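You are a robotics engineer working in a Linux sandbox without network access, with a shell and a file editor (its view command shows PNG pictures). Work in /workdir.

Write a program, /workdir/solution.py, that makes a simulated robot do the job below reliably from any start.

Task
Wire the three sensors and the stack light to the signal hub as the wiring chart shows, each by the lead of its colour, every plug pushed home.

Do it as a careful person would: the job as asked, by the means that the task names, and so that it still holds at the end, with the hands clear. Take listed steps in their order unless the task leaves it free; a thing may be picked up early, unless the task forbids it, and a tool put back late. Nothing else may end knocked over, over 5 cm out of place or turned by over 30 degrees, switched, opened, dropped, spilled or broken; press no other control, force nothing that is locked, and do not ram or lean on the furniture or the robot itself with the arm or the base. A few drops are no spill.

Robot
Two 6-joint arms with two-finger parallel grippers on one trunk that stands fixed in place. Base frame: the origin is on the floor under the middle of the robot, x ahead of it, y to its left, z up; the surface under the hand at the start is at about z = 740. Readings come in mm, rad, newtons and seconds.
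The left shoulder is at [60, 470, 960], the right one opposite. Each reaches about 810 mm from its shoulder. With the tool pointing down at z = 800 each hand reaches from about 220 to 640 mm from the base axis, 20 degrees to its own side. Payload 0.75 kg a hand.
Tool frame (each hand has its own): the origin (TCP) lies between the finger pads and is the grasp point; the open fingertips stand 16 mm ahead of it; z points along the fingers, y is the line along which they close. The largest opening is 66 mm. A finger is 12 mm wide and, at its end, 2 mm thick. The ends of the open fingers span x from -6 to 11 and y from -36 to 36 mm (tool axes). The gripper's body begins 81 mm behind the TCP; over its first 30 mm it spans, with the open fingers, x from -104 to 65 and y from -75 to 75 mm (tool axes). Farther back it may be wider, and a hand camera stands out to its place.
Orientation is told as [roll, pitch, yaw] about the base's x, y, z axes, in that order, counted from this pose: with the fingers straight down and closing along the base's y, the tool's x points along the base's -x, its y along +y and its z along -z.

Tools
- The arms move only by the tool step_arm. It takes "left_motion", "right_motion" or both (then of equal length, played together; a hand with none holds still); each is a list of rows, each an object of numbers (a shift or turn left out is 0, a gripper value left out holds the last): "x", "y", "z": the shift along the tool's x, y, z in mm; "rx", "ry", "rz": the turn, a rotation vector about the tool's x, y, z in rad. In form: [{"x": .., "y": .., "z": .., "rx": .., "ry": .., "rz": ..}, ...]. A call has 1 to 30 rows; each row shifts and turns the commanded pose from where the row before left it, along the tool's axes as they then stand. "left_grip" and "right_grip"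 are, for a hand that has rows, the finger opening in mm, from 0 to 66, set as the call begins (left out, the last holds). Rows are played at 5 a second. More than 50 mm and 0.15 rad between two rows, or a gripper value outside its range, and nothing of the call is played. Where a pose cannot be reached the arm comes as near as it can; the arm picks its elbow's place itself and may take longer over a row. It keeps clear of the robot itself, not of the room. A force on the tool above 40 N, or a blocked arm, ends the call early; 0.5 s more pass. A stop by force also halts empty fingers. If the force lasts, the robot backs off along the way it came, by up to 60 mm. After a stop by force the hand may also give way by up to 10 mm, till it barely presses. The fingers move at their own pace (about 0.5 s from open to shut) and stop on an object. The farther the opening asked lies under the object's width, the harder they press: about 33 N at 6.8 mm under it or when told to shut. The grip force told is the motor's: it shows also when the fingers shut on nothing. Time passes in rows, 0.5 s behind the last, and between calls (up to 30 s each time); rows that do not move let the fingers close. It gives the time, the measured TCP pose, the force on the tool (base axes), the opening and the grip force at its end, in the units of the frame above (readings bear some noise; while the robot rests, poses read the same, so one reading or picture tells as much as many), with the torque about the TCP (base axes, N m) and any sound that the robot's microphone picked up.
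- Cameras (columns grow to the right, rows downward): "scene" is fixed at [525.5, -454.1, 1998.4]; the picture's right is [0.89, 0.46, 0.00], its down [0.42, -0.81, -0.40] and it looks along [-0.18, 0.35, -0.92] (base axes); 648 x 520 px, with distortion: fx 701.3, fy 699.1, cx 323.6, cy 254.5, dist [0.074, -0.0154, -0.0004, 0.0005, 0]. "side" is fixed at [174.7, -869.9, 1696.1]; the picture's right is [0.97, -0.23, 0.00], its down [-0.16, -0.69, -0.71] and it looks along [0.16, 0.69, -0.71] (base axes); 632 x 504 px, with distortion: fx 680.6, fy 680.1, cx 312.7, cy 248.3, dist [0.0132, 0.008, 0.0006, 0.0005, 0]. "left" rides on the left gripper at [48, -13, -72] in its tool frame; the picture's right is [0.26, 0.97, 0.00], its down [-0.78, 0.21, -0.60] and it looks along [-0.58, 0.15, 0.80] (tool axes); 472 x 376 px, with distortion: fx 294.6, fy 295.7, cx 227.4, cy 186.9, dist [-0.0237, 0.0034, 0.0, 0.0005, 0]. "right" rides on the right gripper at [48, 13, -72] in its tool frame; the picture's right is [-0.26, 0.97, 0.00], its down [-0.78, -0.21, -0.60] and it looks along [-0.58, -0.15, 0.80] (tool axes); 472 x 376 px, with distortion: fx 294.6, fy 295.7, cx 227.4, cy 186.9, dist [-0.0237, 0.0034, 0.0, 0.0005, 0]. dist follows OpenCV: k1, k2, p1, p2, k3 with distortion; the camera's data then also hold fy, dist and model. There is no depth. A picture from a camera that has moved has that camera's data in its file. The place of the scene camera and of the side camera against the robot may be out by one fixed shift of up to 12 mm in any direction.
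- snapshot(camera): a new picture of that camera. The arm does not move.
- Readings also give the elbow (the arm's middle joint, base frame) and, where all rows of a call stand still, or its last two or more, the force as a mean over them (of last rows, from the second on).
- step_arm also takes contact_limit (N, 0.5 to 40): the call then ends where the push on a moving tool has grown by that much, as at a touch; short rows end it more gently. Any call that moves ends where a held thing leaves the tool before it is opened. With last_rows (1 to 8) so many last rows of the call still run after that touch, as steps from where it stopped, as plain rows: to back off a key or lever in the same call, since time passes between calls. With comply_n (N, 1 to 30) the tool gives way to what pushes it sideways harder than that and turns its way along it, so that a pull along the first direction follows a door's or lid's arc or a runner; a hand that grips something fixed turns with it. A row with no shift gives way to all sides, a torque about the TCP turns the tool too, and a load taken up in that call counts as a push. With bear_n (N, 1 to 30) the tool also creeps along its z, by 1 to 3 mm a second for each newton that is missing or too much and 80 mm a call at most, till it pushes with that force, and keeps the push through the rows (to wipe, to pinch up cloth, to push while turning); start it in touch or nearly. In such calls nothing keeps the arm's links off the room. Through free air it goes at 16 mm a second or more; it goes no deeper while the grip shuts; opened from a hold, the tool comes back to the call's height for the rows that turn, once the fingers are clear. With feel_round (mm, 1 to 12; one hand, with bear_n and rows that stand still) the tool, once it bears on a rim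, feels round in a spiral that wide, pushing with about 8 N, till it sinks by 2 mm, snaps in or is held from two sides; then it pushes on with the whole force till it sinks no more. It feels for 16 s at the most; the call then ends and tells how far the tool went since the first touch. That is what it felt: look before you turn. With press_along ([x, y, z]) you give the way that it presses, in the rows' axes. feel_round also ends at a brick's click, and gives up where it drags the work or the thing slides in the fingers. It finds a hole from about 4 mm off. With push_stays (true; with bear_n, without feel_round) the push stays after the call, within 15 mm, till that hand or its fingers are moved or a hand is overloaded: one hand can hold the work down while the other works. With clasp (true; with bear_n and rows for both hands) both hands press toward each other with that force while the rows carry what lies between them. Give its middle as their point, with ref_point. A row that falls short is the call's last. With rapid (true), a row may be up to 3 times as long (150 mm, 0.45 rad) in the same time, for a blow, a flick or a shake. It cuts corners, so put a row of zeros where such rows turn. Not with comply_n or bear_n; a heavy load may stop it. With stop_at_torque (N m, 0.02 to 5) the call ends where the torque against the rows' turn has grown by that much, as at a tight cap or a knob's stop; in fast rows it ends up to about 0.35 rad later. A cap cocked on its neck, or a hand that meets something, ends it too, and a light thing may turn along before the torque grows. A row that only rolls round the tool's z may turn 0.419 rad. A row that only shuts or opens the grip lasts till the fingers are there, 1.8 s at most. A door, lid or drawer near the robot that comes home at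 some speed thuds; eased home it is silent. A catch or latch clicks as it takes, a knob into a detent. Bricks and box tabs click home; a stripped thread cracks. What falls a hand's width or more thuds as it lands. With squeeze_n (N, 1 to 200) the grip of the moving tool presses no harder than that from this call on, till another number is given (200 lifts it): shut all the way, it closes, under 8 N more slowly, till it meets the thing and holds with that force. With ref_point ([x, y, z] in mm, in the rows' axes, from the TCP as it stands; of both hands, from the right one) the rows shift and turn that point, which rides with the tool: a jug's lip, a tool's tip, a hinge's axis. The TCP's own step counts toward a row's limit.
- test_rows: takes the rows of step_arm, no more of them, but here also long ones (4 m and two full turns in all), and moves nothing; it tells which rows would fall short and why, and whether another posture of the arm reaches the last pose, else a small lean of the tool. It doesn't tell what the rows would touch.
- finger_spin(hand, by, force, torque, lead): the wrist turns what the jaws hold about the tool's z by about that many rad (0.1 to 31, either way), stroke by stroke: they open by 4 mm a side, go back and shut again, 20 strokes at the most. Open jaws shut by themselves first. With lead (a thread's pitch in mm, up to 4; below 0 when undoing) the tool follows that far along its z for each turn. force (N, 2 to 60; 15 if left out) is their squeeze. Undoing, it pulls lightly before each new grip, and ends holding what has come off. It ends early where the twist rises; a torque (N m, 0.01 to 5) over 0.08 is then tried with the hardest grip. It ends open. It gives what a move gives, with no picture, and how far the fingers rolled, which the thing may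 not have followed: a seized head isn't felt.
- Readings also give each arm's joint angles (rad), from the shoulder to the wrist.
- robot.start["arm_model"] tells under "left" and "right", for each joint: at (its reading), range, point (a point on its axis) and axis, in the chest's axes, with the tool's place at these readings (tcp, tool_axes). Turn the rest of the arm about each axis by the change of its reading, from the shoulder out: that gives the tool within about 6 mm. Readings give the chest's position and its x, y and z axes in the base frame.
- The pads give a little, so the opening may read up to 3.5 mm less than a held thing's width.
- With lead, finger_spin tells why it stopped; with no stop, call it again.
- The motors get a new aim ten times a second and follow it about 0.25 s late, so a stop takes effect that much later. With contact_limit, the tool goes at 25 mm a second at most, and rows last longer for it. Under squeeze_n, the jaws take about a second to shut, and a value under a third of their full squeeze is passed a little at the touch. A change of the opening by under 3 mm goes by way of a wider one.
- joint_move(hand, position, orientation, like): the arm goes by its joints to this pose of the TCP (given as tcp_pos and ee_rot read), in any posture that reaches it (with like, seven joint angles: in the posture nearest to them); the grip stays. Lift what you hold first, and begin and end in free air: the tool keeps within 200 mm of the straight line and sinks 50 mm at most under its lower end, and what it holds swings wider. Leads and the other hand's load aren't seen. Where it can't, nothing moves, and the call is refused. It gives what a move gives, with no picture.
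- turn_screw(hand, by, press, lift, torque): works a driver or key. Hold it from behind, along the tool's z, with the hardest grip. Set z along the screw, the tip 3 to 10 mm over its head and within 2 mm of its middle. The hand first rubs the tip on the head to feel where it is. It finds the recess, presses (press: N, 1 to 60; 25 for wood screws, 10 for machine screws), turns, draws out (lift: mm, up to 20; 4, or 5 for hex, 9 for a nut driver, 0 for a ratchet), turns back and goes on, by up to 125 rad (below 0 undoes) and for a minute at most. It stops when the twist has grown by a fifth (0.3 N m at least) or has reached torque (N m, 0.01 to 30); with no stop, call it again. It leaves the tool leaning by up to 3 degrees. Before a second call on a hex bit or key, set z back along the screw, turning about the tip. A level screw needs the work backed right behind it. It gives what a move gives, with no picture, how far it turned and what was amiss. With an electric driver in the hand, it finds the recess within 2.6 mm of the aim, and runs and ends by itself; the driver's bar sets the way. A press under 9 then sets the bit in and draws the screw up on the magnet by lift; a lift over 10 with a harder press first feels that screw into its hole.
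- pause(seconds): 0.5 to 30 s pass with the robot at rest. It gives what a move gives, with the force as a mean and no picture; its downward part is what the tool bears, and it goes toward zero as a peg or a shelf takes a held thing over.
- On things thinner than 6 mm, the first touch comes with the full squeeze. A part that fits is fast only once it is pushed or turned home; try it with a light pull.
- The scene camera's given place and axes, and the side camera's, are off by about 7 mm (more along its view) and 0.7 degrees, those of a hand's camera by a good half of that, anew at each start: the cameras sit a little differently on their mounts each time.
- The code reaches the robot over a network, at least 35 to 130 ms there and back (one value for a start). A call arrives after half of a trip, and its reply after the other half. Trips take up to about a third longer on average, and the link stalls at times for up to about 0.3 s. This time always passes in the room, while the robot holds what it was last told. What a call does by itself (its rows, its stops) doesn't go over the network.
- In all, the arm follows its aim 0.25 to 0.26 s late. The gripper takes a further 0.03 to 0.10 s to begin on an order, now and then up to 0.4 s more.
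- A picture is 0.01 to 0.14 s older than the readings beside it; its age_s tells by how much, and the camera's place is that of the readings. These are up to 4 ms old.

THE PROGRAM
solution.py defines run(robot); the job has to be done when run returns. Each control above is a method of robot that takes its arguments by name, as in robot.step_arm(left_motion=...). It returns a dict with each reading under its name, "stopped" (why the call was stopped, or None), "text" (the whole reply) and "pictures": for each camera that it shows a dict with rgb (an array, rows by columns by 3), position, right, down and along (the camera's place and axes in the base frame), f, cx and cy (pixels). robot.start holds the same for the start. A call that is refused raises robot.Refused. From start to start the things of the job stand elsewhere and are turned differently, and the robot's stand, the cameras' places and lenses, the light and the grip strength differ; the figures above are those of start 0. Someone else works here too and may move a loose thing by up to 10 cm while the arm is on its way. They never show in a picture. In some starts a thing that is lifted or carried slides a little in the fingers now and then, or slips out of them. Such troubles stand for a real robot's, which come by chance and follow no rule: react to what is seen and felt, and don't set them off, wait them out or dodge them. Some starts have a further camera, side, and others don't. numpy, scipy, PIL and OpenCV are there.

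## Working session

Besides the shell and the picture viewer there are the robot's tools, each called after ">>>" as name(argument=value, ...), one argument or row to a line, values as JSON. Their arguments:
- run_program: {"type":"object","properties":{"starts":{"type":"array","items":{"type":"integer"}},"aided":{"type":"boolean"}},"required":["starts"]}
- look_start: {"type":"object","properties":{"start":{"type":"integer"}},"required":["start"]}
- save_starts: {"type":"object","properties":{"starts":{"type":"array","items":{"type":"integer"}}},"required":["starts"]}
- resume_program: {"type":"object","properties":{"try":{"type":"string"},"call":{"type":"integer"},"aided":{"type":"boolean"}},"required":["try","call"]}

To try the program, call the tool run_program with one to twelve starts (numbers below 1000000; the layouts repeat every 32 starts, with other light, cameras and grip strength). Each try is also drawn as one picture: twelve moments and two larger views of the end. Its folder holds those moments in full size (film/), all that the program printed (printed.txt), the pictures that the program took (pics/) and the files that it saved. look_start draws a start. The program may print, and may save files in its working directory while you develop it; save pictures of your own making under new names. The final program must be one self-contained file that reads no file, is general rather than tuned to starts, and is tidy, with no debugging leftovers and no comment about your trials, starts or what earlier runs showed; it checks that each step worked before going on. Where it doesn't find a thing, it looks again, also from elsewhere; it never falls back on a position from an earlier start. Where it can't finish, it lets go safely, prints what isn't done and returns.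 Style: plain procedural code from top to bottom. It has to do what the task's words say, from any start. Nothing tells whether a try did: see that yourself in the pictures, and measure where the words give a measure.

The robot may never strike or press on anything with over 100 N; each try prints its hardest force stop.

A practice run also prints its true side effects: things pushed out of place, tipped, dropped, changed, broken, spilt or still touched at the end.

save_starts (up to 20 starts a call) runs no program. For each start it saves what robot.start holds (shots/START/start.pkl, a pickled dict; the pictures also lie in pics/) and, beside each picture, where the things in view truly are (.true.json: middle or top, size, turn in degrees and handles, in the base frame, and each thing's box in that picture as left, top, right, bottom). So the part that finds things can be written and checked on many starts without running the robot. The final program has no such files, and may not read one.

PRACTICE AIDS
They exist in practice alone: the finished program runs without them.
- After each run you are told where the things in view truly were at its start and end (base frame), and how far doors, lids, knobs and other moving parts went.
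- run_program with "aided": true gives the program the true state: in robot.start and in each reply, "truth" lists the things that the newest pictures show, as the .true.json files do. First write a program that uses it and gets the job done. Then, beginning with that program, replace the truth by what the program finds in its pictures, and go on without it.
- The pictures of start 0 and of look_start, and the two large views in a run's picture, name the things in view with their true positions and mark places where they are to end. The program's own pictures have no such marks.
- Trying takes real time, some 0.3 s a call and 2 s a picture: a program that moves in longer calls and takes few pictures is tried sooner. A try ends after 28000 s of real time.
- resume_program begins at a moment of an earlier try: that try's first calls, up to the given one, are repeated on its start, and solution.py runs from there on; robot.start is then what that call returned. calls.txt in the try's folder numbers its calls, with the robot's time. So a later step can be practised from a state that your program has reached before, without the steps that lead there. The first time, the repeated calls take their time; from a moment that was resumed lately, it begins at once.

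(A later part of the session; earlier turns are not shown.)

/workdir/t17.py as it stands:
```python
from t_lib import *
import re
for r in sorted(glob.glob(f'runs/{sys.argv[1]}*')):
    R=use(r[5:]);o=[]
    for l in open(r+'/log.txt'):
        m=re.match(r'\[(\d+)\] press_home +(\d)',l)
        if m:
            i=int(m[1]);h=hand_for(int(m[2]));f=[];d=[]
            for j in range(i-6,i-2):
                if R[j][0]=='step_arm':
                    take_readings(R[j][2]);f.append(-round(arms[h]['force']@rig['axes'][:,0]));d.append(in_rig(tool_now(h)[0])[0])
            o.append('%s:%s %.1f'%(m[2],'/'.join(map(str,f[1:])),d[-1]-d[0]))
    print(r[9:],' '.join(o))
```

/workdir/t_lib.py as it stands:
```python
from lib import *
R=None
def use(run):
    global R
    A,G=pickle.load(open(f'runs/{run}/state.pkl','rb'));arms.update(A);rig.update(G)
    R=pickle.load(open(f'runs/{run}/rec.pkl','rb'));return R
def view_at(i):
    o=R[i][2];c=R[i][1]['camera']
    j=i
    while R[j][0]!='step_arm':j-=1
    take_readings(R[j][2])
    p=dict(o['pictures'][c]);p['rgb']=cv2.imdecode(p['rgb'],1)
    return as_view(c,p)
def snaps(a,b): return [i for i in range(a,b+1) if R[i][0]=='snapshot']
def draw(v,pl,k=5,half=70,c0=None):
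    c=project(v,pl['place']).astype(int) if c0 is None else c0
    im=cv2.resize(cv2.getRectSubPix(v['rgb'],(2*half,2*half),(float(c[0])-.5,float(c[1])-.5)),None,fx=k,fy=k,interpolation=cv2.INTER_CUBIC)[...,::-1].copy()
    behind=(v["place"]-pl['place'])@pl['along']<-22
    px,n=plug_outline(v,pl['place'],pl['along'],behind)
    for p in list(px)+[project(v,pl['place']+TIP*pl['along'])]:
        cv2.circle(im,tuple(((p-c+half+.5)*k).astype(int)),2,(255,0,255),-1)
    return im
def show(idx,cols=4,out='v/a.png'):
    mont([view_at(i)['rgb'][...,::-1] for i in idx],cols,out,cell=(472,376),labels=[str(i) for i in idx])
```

```bash
cd /workdir && python3 t17.py 020; for r in runs/020*; do echo $r; grep -B4 "snap" $r/log.txt | grep "tip" | tail -40 | awk 'NR%4==0' | head -3; done | head -40
```

```text
start2005 7:18/24/31 0.4 6:11/20/28 0.9 5:9/20/20 0.8 4:11/11/17 0.4 3:14/26/32 0.5 2:17/17/30 0.6 1:15/19/24 1.4 0:14/23/29 0.4
start2039 7:14/23/28 0.9 6:10/21/27 0.6 5:14/19/28 0.5 4:14/24/19 0.9 3:14/21/26 0.4 2:13/21/26 0.5 1:9/16/25 0.3 0:11/21/29 0.5
start2073 7:12/22/28 0.7 6:10/20/27 0.7 5:12/17/30 0.7 4:15/22/24 1.1 3:10/20/23 0.4 2:14/20/23 0.7 1:15/22/27 0.8 0:9/16/24 0.5
start2096 7:10/23/31 0.8 6:11/18/30 0.3 5:12/32/29 0.4 4:10/19/33 0.7 3:18/30/11 0.6 2:19/12/20 0.5 1:15/21/26 0.6 0:7/21/25 0.5
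start2122 7:10/18/23 0.7 6:14/22/25 2.7 5:14/20/28 0.4 4:15/20/29 0.6 3:17/13/26 1.5 2:5/19/29 1.3 1:6/3 5.5 0:14/21/24 0.6 7:13/18/23 0.8 6:13/21/25 2.3 5:14/18/25 0.3 4:9/14/26 1.1 3:12/19/31 0.6 2:3/13/19 0.8 1:14/21/23 0.6 0:12/21/26 1.7
start2145 7:11/21/22 0.6 6:13/23/28 1.0 5:10/18/25 0.4 4:10/20/29 0.9 3:14/21/30 0.9 0:13/18/24 1.0 7:9/20/28 0.6 6:13/22/29 0.7 5:16/19/30 0.8 4:16/20/31 0.5 3:12/26/-5 0.7 2:8/21/35 0.6 1:14/18/25 0.6 0:14/22/29 0.8
start2181 7:9/20/25 0.6 6:12/20/27 0.6 5:14/18/26 1.3 4:12/17/24 0.7 3:14/22/28 0.7 2:12/13/25 0.8 1:10/22/24 0.6 0:5/15/22 0.7
start2215 7:10/19/25 -0.0 6:14/25/30 0.5 5:11/20/21 0.7 4:11/11/26 1.5 3:13/22/26 0.6 2:11/22/27 1.6 1:12/20/25 1.0 0:11/18/24 0.5
runs/020_start2005
[150]       tip [9.1 0.5 0.8] F [-16.   -4.5   2.2] gap 13.4
[190]       tip [ 9.8  0.  -0.3] F [-15.7   5.6   2.8] gap 13.4
[229]       tip [ 9.4  0.3 -0.3] F [-15.3   4.1   3.7] gap 13.5
runs/020_start2039
[123]       tip [10.3 -0.   0.3] F [-15.6  -5.7   2.3] gap 13.5
[174]       tip [10.2  0.2 -0.2] F [-15.4   4.1   4.4] gap 13.6
[214]       tip [ 9.5  0.2 -0. ] F [-15.4   3.1   1.5] gap 13.7
runs/020_start2073
[164]       tip [ 6.5 -0.1  0.5] F [-16.1   7.3   4.3] gap 13.6
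[204]       tip [ 7.3  0.1 -0.5] F [-15.8   4.1   5. ] gap 13.5
[257]       tip [10.6 -0.2  0.1] F [-16.3  -0.9   1.8] gap 13.5
runs/020_start2096
[135]       tip [10.4 -0.  -0. ] F [-20.3  -7.3   1.7] gap 13.6
[175]       tip [7.4 0.1 0. ] F [-18.7   9.2   3.8] gap 13.9
[214]       tip [ 6.9 -0.2 -1.1] F [-17.7   5.4   5.8] gap 13.4
runs/020_start2122
[123]       tip [11.2  0.1 -0.8] F [-16.4  -4.    2.3] gap 13.7
[188]       tip [ 8.4 -0.6 -0.8] F [-20.    8.    3.6] gap 14.0
[228]       tip [ 9.3 -0.3 -2. ] F [-20.1   2.9   1.6] gap 13.5
runs/020_start2145
[125]       tip [10.1 -0.1  0.4] F [-15.5  -3.2   4. ] gap 13.5
[165]       tip [ 6.1 -0.7 -0.1] F [-12.3   5.9   5.7] gap 13.6
[232]       tip [ 6.9 -0.1 -0.2] F [-18.6  12.    6. ] gap 13.6
runs/020_start2181
[125]       tip [ 9.7  1.3 -1. ] F [-15.5  -3.5   2.2] gap 13.5
[177]       tip [ 9.1 -0.3 -0.5] F [-15.4   6.4   1.9] gap 13.4
[245]       tip [ 9.3 -0.5 -0.6] F [-14.2   4.    3.7] gap 13.6
runs/020_start2215
[124]       tip [9.8 0.8 0.6] F [-16.7  -5.7   3. ] gap 13.3
[192]       tip [ 9.7  0.3 -0.8] F [-14.7   4.4   3.2] gap 13.5
[233]       tip [ 9.2  0.2 -0.1] F [-18.    5.4   3.8] gap 13.5
```

```bash
cd /workdir && ls runs | tail -10; grep -n "" runs/020*2145*/log.txt | sed -n '/\[59[0-9]\]/,/\[70[0-9]\]/p' | cut -c1-200 | head -120
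```

```text
019_start1215
019_start1237
020_start2005
020_start2039
020_start2073
020_start2096
020_start2122
020_start2145
020_start2181
020_start2215
226:[592] held_plug left green view -> <[ 0.9  0.6 11.8] pitch 19.1>
227:[592] pick_up  green {left <[-46.5 305.1   6.5] yaw 32 pitch -0 fit 1.00> yaw 32 tilt 21 r0 cost 5.8} -> True
228:[596] held_plug left green view -> <[ 1.   0.5 11.7] pitch 19.6>
229:[598]       tip [-15.7   0.4  -0.4] F [-6.5  9.   1.1] gap 13.6
230:[599] held_plug left green view -> <[ 1.   0.6 11.8] pitch 19.6>
231:[600]       tip [-8.6  0.6  0.1] F [-7.   8.8  0.4] gap 13.6
232:[601]       tip [-4.1 -0.2  0.4] F [-7.5  9.5  0.6] gap 13.6
233:[602]       tip [ 1.1 -0.1  0.7] F [-9.2 11.1  2.5] gap 13.6
234:[603]       tip [4.6 0.1 0.6] F [-12.5  13.    4.6] gap 13.6
235:[604]       tip [ 7.1 -0.3 -0.8] F [-18.7  14.7   4.7] gap 13.6
236:[605]       tip [ 7.5 -0.2 -0.9] F [-19.7   7.6   4.9] gap 13.6
237:[606]       tip [ 7.8 -0.4 -1. ] F [-22.3   4.2   4.8] gap 13.6
238:[607]       tip [ 9.  -0.4 -1.4] F [-21.3   1.6   3.4] gap 13.6
239:[608]       tip [ 9.6 -0.  -2.1] F [-31.3  10.3   1.6] gap 13.7
240:[609]       tip [ 9.8 -0.1 -2.4] F [-31.9   5.5   1.4] gap 13.7
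241:[610]       tip [10.3 -0.4 -2.6] F [-23.6  -2.2   1.9] gap 13.7
242:[611]       tip [ 8.9 -0.3 -3.2] F [-7.2  4.7  1.5] gap 13.7
243:[611] push_home  left [466.3  61.9 800.8  -0.4  19.6   0. ] -> False
244:[612]       tip [ 8.4 -0.1 -2.7] F [ 13.  -12.2  -4.8] gap 13.6
245:[613]       tip [-3.  -0.1 -5.2] F [ 9.  -9.9 -3.4] gap 13.6
246:[614] pull_out  left [466.3  61.9 800.8  -0.4  19.6   0. ] -> True
247:[615] held_plug left green view -> <[ 3.   0.5 11.2] pitch 13.8>
248:[617]       tip [-15.5  -0.6   0.7] F [-8.   9.4  1.5] gap 13.6
249:[618] held_plug left green view -> <[ 3.   0.5 11.1] pitch 13.8>
250:[619]       tip [-7.6  0.1  0.3] F [-8.4 10.2  1.5] gap 13.6
251:[620]       tip [-3.6  0.3  0.3] F [-9.   9.3  0.5] gap 13.6
252:[621]       tip [ 1.4 -0.2  0.6] F [-10.9  12.2   1.4] gap 13.6
253:[622]       tip [ 4.6 -0.1  0.4] F [-12.7  12.5   2.7] gap 13.6
254:[623]       tip [ 6.8 -0.2 -0. ] F [-19.1  15.1   4.9] gap 13.6
255:[624]       tip [ 7.5 -0.4 -0.1] F [-23.3  14.    4.4] gap 13.7
256:[625]       tip [ 7.7 -0.3 -0.2] F [-25.3   8.1   4.1] gap 13.7
257:[626]       tip [ 7.8 -0.3 -0.8] F [-25.7   5.8   4.6] gap 13.7
258:[627]       tip [ 8.6 -0.1 -1.2] F [-27.6   3.3   1.4] gap 13.7
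259:[628]       tip [ 9.1 -0.5 -2. ] F [-26.6   1.3   1.8] gap 13.7
260:[629]       tip [ 9.5 -0.3 -2.3] F [-29.9   2.7   2.2] gap 13.7
261:[630]       tip [ 7.9 -0.4 -2.7] F [-7.1  6.3 -2.1] gap 13.7
262:[630] push_home  left [469.5  62.  800.9  -0.4  13.8   0. ] -> False
263:[631]       tip [ 5.2 -0.1 -2.4] F [ 12.7 -12.1  -4.1] gap 13.6
264:[632]       tip [-3.4  0.5 -5.1] F [  9.1 -11.2  -3.2] gap 13.6
265:[633] pull_out  left [469.5  62.  800.9  -0.4  13.8   0. ] -> True
266:[634] held_plug left green view -> <[ 4.5  0.6 10.5] pitch 8.7>
267:[636]       tip [-14.8  -0.3   1.5] F [-9.1 10.6 -0.1] gap 13.6
268:[637] held_plug left green view -> <[ 4.4  0.6 10.8] pitch 8.3>
269:[638]       tip [-8.2 -0.5  1.5] F [-9.  10.5  0. ] gap 13.6
270:[639]       tip [-2.9 -0.5  1.3] F [-10.4   9.9   0.6] gap 13.6
271:[640]       tip [ 1.8 -0.   0.9] F [-4.3  3.1  3.2] gap 13.6
272:[641]       tip [4.5 0.1 0.8] F [-13.9  12.    1.8] gap 13.6
273:[642]       tip [ 6.5 -0.1  0.7] F [-19.8  14.9   3.4] gap 13.6
274:[643]       tip [ 7.5 -0.   0.6] F [-24.7  12.6   5. ] gap 13.6
275:[644]       tip [ 7.8 -0.1  0.3] F [-26.8  10.4   3.4] gap 13.7
276:[645]       tip [ 8.2 -0.  -0.6] F [-34.8  14.4   3.3] gap 13.7
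277:[646]       tip [ 9.1 -0.1 -0.9] F [-23.   -1.4   0.1] gap 13.7
278:[647]       tip [ 9.4 -0.  -1.2] F [-28.5   2.6   0.8] gap 13.7
279:[648]       tip [10.3 -0.1 -1.3] F [-26.5   0.3   2. ] gap 13.7
280:[649]       tip [ 9.1 -0.1 -2.6] F [ 6.4 -8.4  5. ] gap 13.7
281:[649] push_home  left [472.   61.8 801.9  -0.4   8.3   0. ] -> False
282:[650]       tip [ 6.1 -0.  -2.3] F [ 14.  -13.3  -5.1] gap 13.6
283:[651]       tip [-3.5 -1.4 -1.2] F [ 10.6 -11.5  -3.4] gap 13.6
284:[652] pull_out  left [472.   61.8 801.9  -0.4   8.3   0. ] -> True
285:[653] held_plug left green view -> <[ 6.5  0.6 10.6] pitch 1.6>
286:[653] insert  left green 1 -> False
287:[656] put_down  left 1 -> None
288:[680] search  green 2 left -> [[<[-116.8  171.6    9.1] yaw 3 pitch -9 fit 1.00>, <[-53.9 220.4  19.8] yaw -156 pitch 25 fit 0.67>], 12 views]
289:[680] plan_grasp 12 views green [<[-116.8  171.6    9.1] yaw 3 pitch -9 fit 1.00>, <[-53.9 220.4  19.8] yaw -156 pitch 25 fit 0.67>] 1 [{left <[-46.5 305.1   6.5] yaw 32 pitch -0 fit 1.00> yaw 32 
290:[689] held_plug left green view -> <[ 0.6  0.6 11.7] pitch 12.0>
291:[689] pick_up  green {left <[-116.8  171.6    9.1] yaw 3 pitch -9 fit 1.00> yaw 2 tilt 6 r0 cost 1.1} -> True
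292:[693] held_plug left green view -> <[ 0.9  0.5 11.6] pitch 13.1>
293:[695]       tip [-16.    0.1  -0. ] F [-6.9  8.4  1.1] gap 13.5
294:[696] held_plug left green view -> <[ 0.7  0.6 11.9] pitch 13.2>
295:[697]       tip [-9.1 -0.9 -0.9] F [-7.5  9.4  1.3] gap 13.5
296:[698]       tip [-3.4 -1.2  0.5] F [-4.7  2.4  1.5] gap 13.5
297:[699]       tip [ 0.7 -0.2  0.3] F [-8.7  9.3  1.7] gap 13.5
298:[700]       tip [ 3.6 -0.1  0. ] F [-12.9  12.2   2.9] gap 13.5
```

```bash
cd /workdir && python3 - <<'E'
import glob,re,numpy as np,collections
pre=[];n=collections.Counter()
for r in sorted(glob.glob('runs/01[89]*')+glob.glob('runs/020*')):
    L=open(r+'/log.txt').read().split('\n')
    seq=[]
    for i,l in enumerate(L):
        m=re.match(r'\[(\d+)\] +tip \[\s*(\S+).*F \[\s*(\S+)',l)
        if m: seq.append((int(m[1]),float(m[2]),-float(m[3])))
        if '!!' in l and 'snap' in l:
            c=int(re.match(r'\[(\d+)\]',l)[1])
            p=[s for s in seq if c-10<s[0]<c and s[1]>-1.5]
            if p: pre.append(p[-1][2]);n[len(p)]+=1
print(len(pre),np.percentile(pre,[5,25,50,75,90,95,99,100]),sorted(n.items()))
E
cat > tidy.py <<'E'
import ast,sys,re
src=open('solution.py').read();t=ast.parse(src)
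names=[n.id for n in ast.walk(t) if isinstance(n,ast.Name) and isinstance(n.ctx,ast.Load)]
for n in t.body:
    if isinstance(n,ast.FunctionDef):
        if n.name not in names and n.name!='run':print('unused def',n.name)
        st={x.id for x in ast.walk(n) if isinstance(x,ast.Name) and isinstance(x.ctx,ast.Store)}|{a.arg for a in n.args.args}
        ld={x.id for x in ast.walk(n) if isinstance(x,ast.Name) and isinstance(x.ctx,ast.Load)}
        if st-ld-{'_'}:print('unused in',n.name,st-ld)
    elif isinstance(n,ast.Assign):
        for x in ast.walk(n):
            if isinstance(x,ast.Name) and isinstance(x.ctx,ast.Store) and x.id not in names:print('unused',x.id)
    elif isinstance(n,(ast.Import,ast.ImportFrom)):
        for a in n.names:
            if (a.asname or a.name) not in names:print('unused import',a.name)
W=int(sys.argv[1])
print(sum(len(l)>W for l in src.split('\n')),'long lines;',len(re.findall('\n\n\n\n',src)),'triple blanks',len(src.split('\n')),'lines')
if len(sys.argv)>2:
    for i,l in enumerate(src.split('\n')):
        if len(l)>W:print(i+1,len(l),l)
E
cat src/[0-8]*.py > solution.py; python3 tidy.py 120; python3 tidy.py 130 v
```

```text
221 [13.4 15.4 16.6 18.6 20.3 21.1 23.3 24.6] [(3, 30), (4, 154), (5, 31), (6, 6)]
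50 long lines; 1 triple blanks 1321 lines
16 long lines; 1 triple blanks 1321 lines
304 135     values, free = (cv2.warpPerspective(np.asarray(source, np.float32), to_pixels, size, flags=cv2.INTER_LINEAR | cv2.WARP_INVERSE_MAP)
543 131              - mean(coloured, [-18, -21], [-6, 0, 6]) + 0.4 * mean(dark, [-17, -20], [0]) - 0.4 * mean(dark, [17, 20], [-4, 0, 4]))
600 143             found, clear, free = colour_edges(view, colour, pixels, normal, width * view["lens"][0, 0] / np.linalg.norm(view["place"] - place))
605 146             return np.concatenate([[]] + [(((plug_outline(view, *posed(values), behind)[0] - found) * normal).sum(1) - values[5] * ON_SIDE)[clear]
631 132         plug = fit_plug(showing(views, guess["place"]), colour, guess["place"], guess["along"], np.array([4, 4, 4, 0.3, 0.15, 0.5]))
632 134         if plug["fit"] > 0.6 and in_rig(plug["place"])[2] < 70 and all(np.linalg.norm(plug["place"] - place) > 13 for place in taken):
688 137     return np.nan_to_num(blend(facing_views(views, place, inward), grey_of, corner, -left / LABEL_SCALE, -UP / LABEL_SCALE, tuple(size)))
704 136     chart = np.float32(np.nan_to_num(blend(high, lambda view: view["rgb"], middle - 400 * right - 220 * down, right, down, (800, 440))))
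716 132         likeness = np.array([[cv2.matchTemplate(field, label, cv2.TM_CCOEFF_NORMED).max() for label in labels] for field in fields])
746 132 BETWEEN_FINGERS = np.stack(np.meshgrid(np.arange(-3, 12, 2.5), np.arange(-17.5, 18, 2.5), np.arange(-40, 15, 3)), -1).reshape(-1, 3)
808 136     for lower, aside in sorted(((a, b) for a in range(0, 160, 25) for b in range(0, 260, 25)), key=lambda c: c[0] ** 2 + 2 * c[1] ** 2):
841 137     return travel(robot, hand, pose) or in_rig(tool_now(hand)[0])[2] > 220 and not play(robot, hand, [joints_for(hand, pose)])["stopped"]
898 132                 free &= (np.linalg.norm(np.cross(sight[:, None], body), axis=2).min(1) > 10.5) & (np.abs(BETWEEN_FINGERS[:, 1]) > 9)
909 131     ways = [(abs(lean - 15) / 4 + abs(grip_at + 3) / 2 + abs(skew) / 3 + abs(roll) / 2 + 4 * rank + 6 * (hand != hand_for(socket)),
954 133     rig.update(sockets=sockets, origin=sockets.mean(0) - SOCKET_HEIGHT * UP, axes=np.array([inward, left, UP]).T, yaw=yaw_of(inward))
1238 132         list(along_socket(robot, hand, shifted(pose_now(hand), -PIN * rig["axes"][:, 0]), [(PIN, 8), (PIN + 1, 15), (PIN + 2, 20)]))
```

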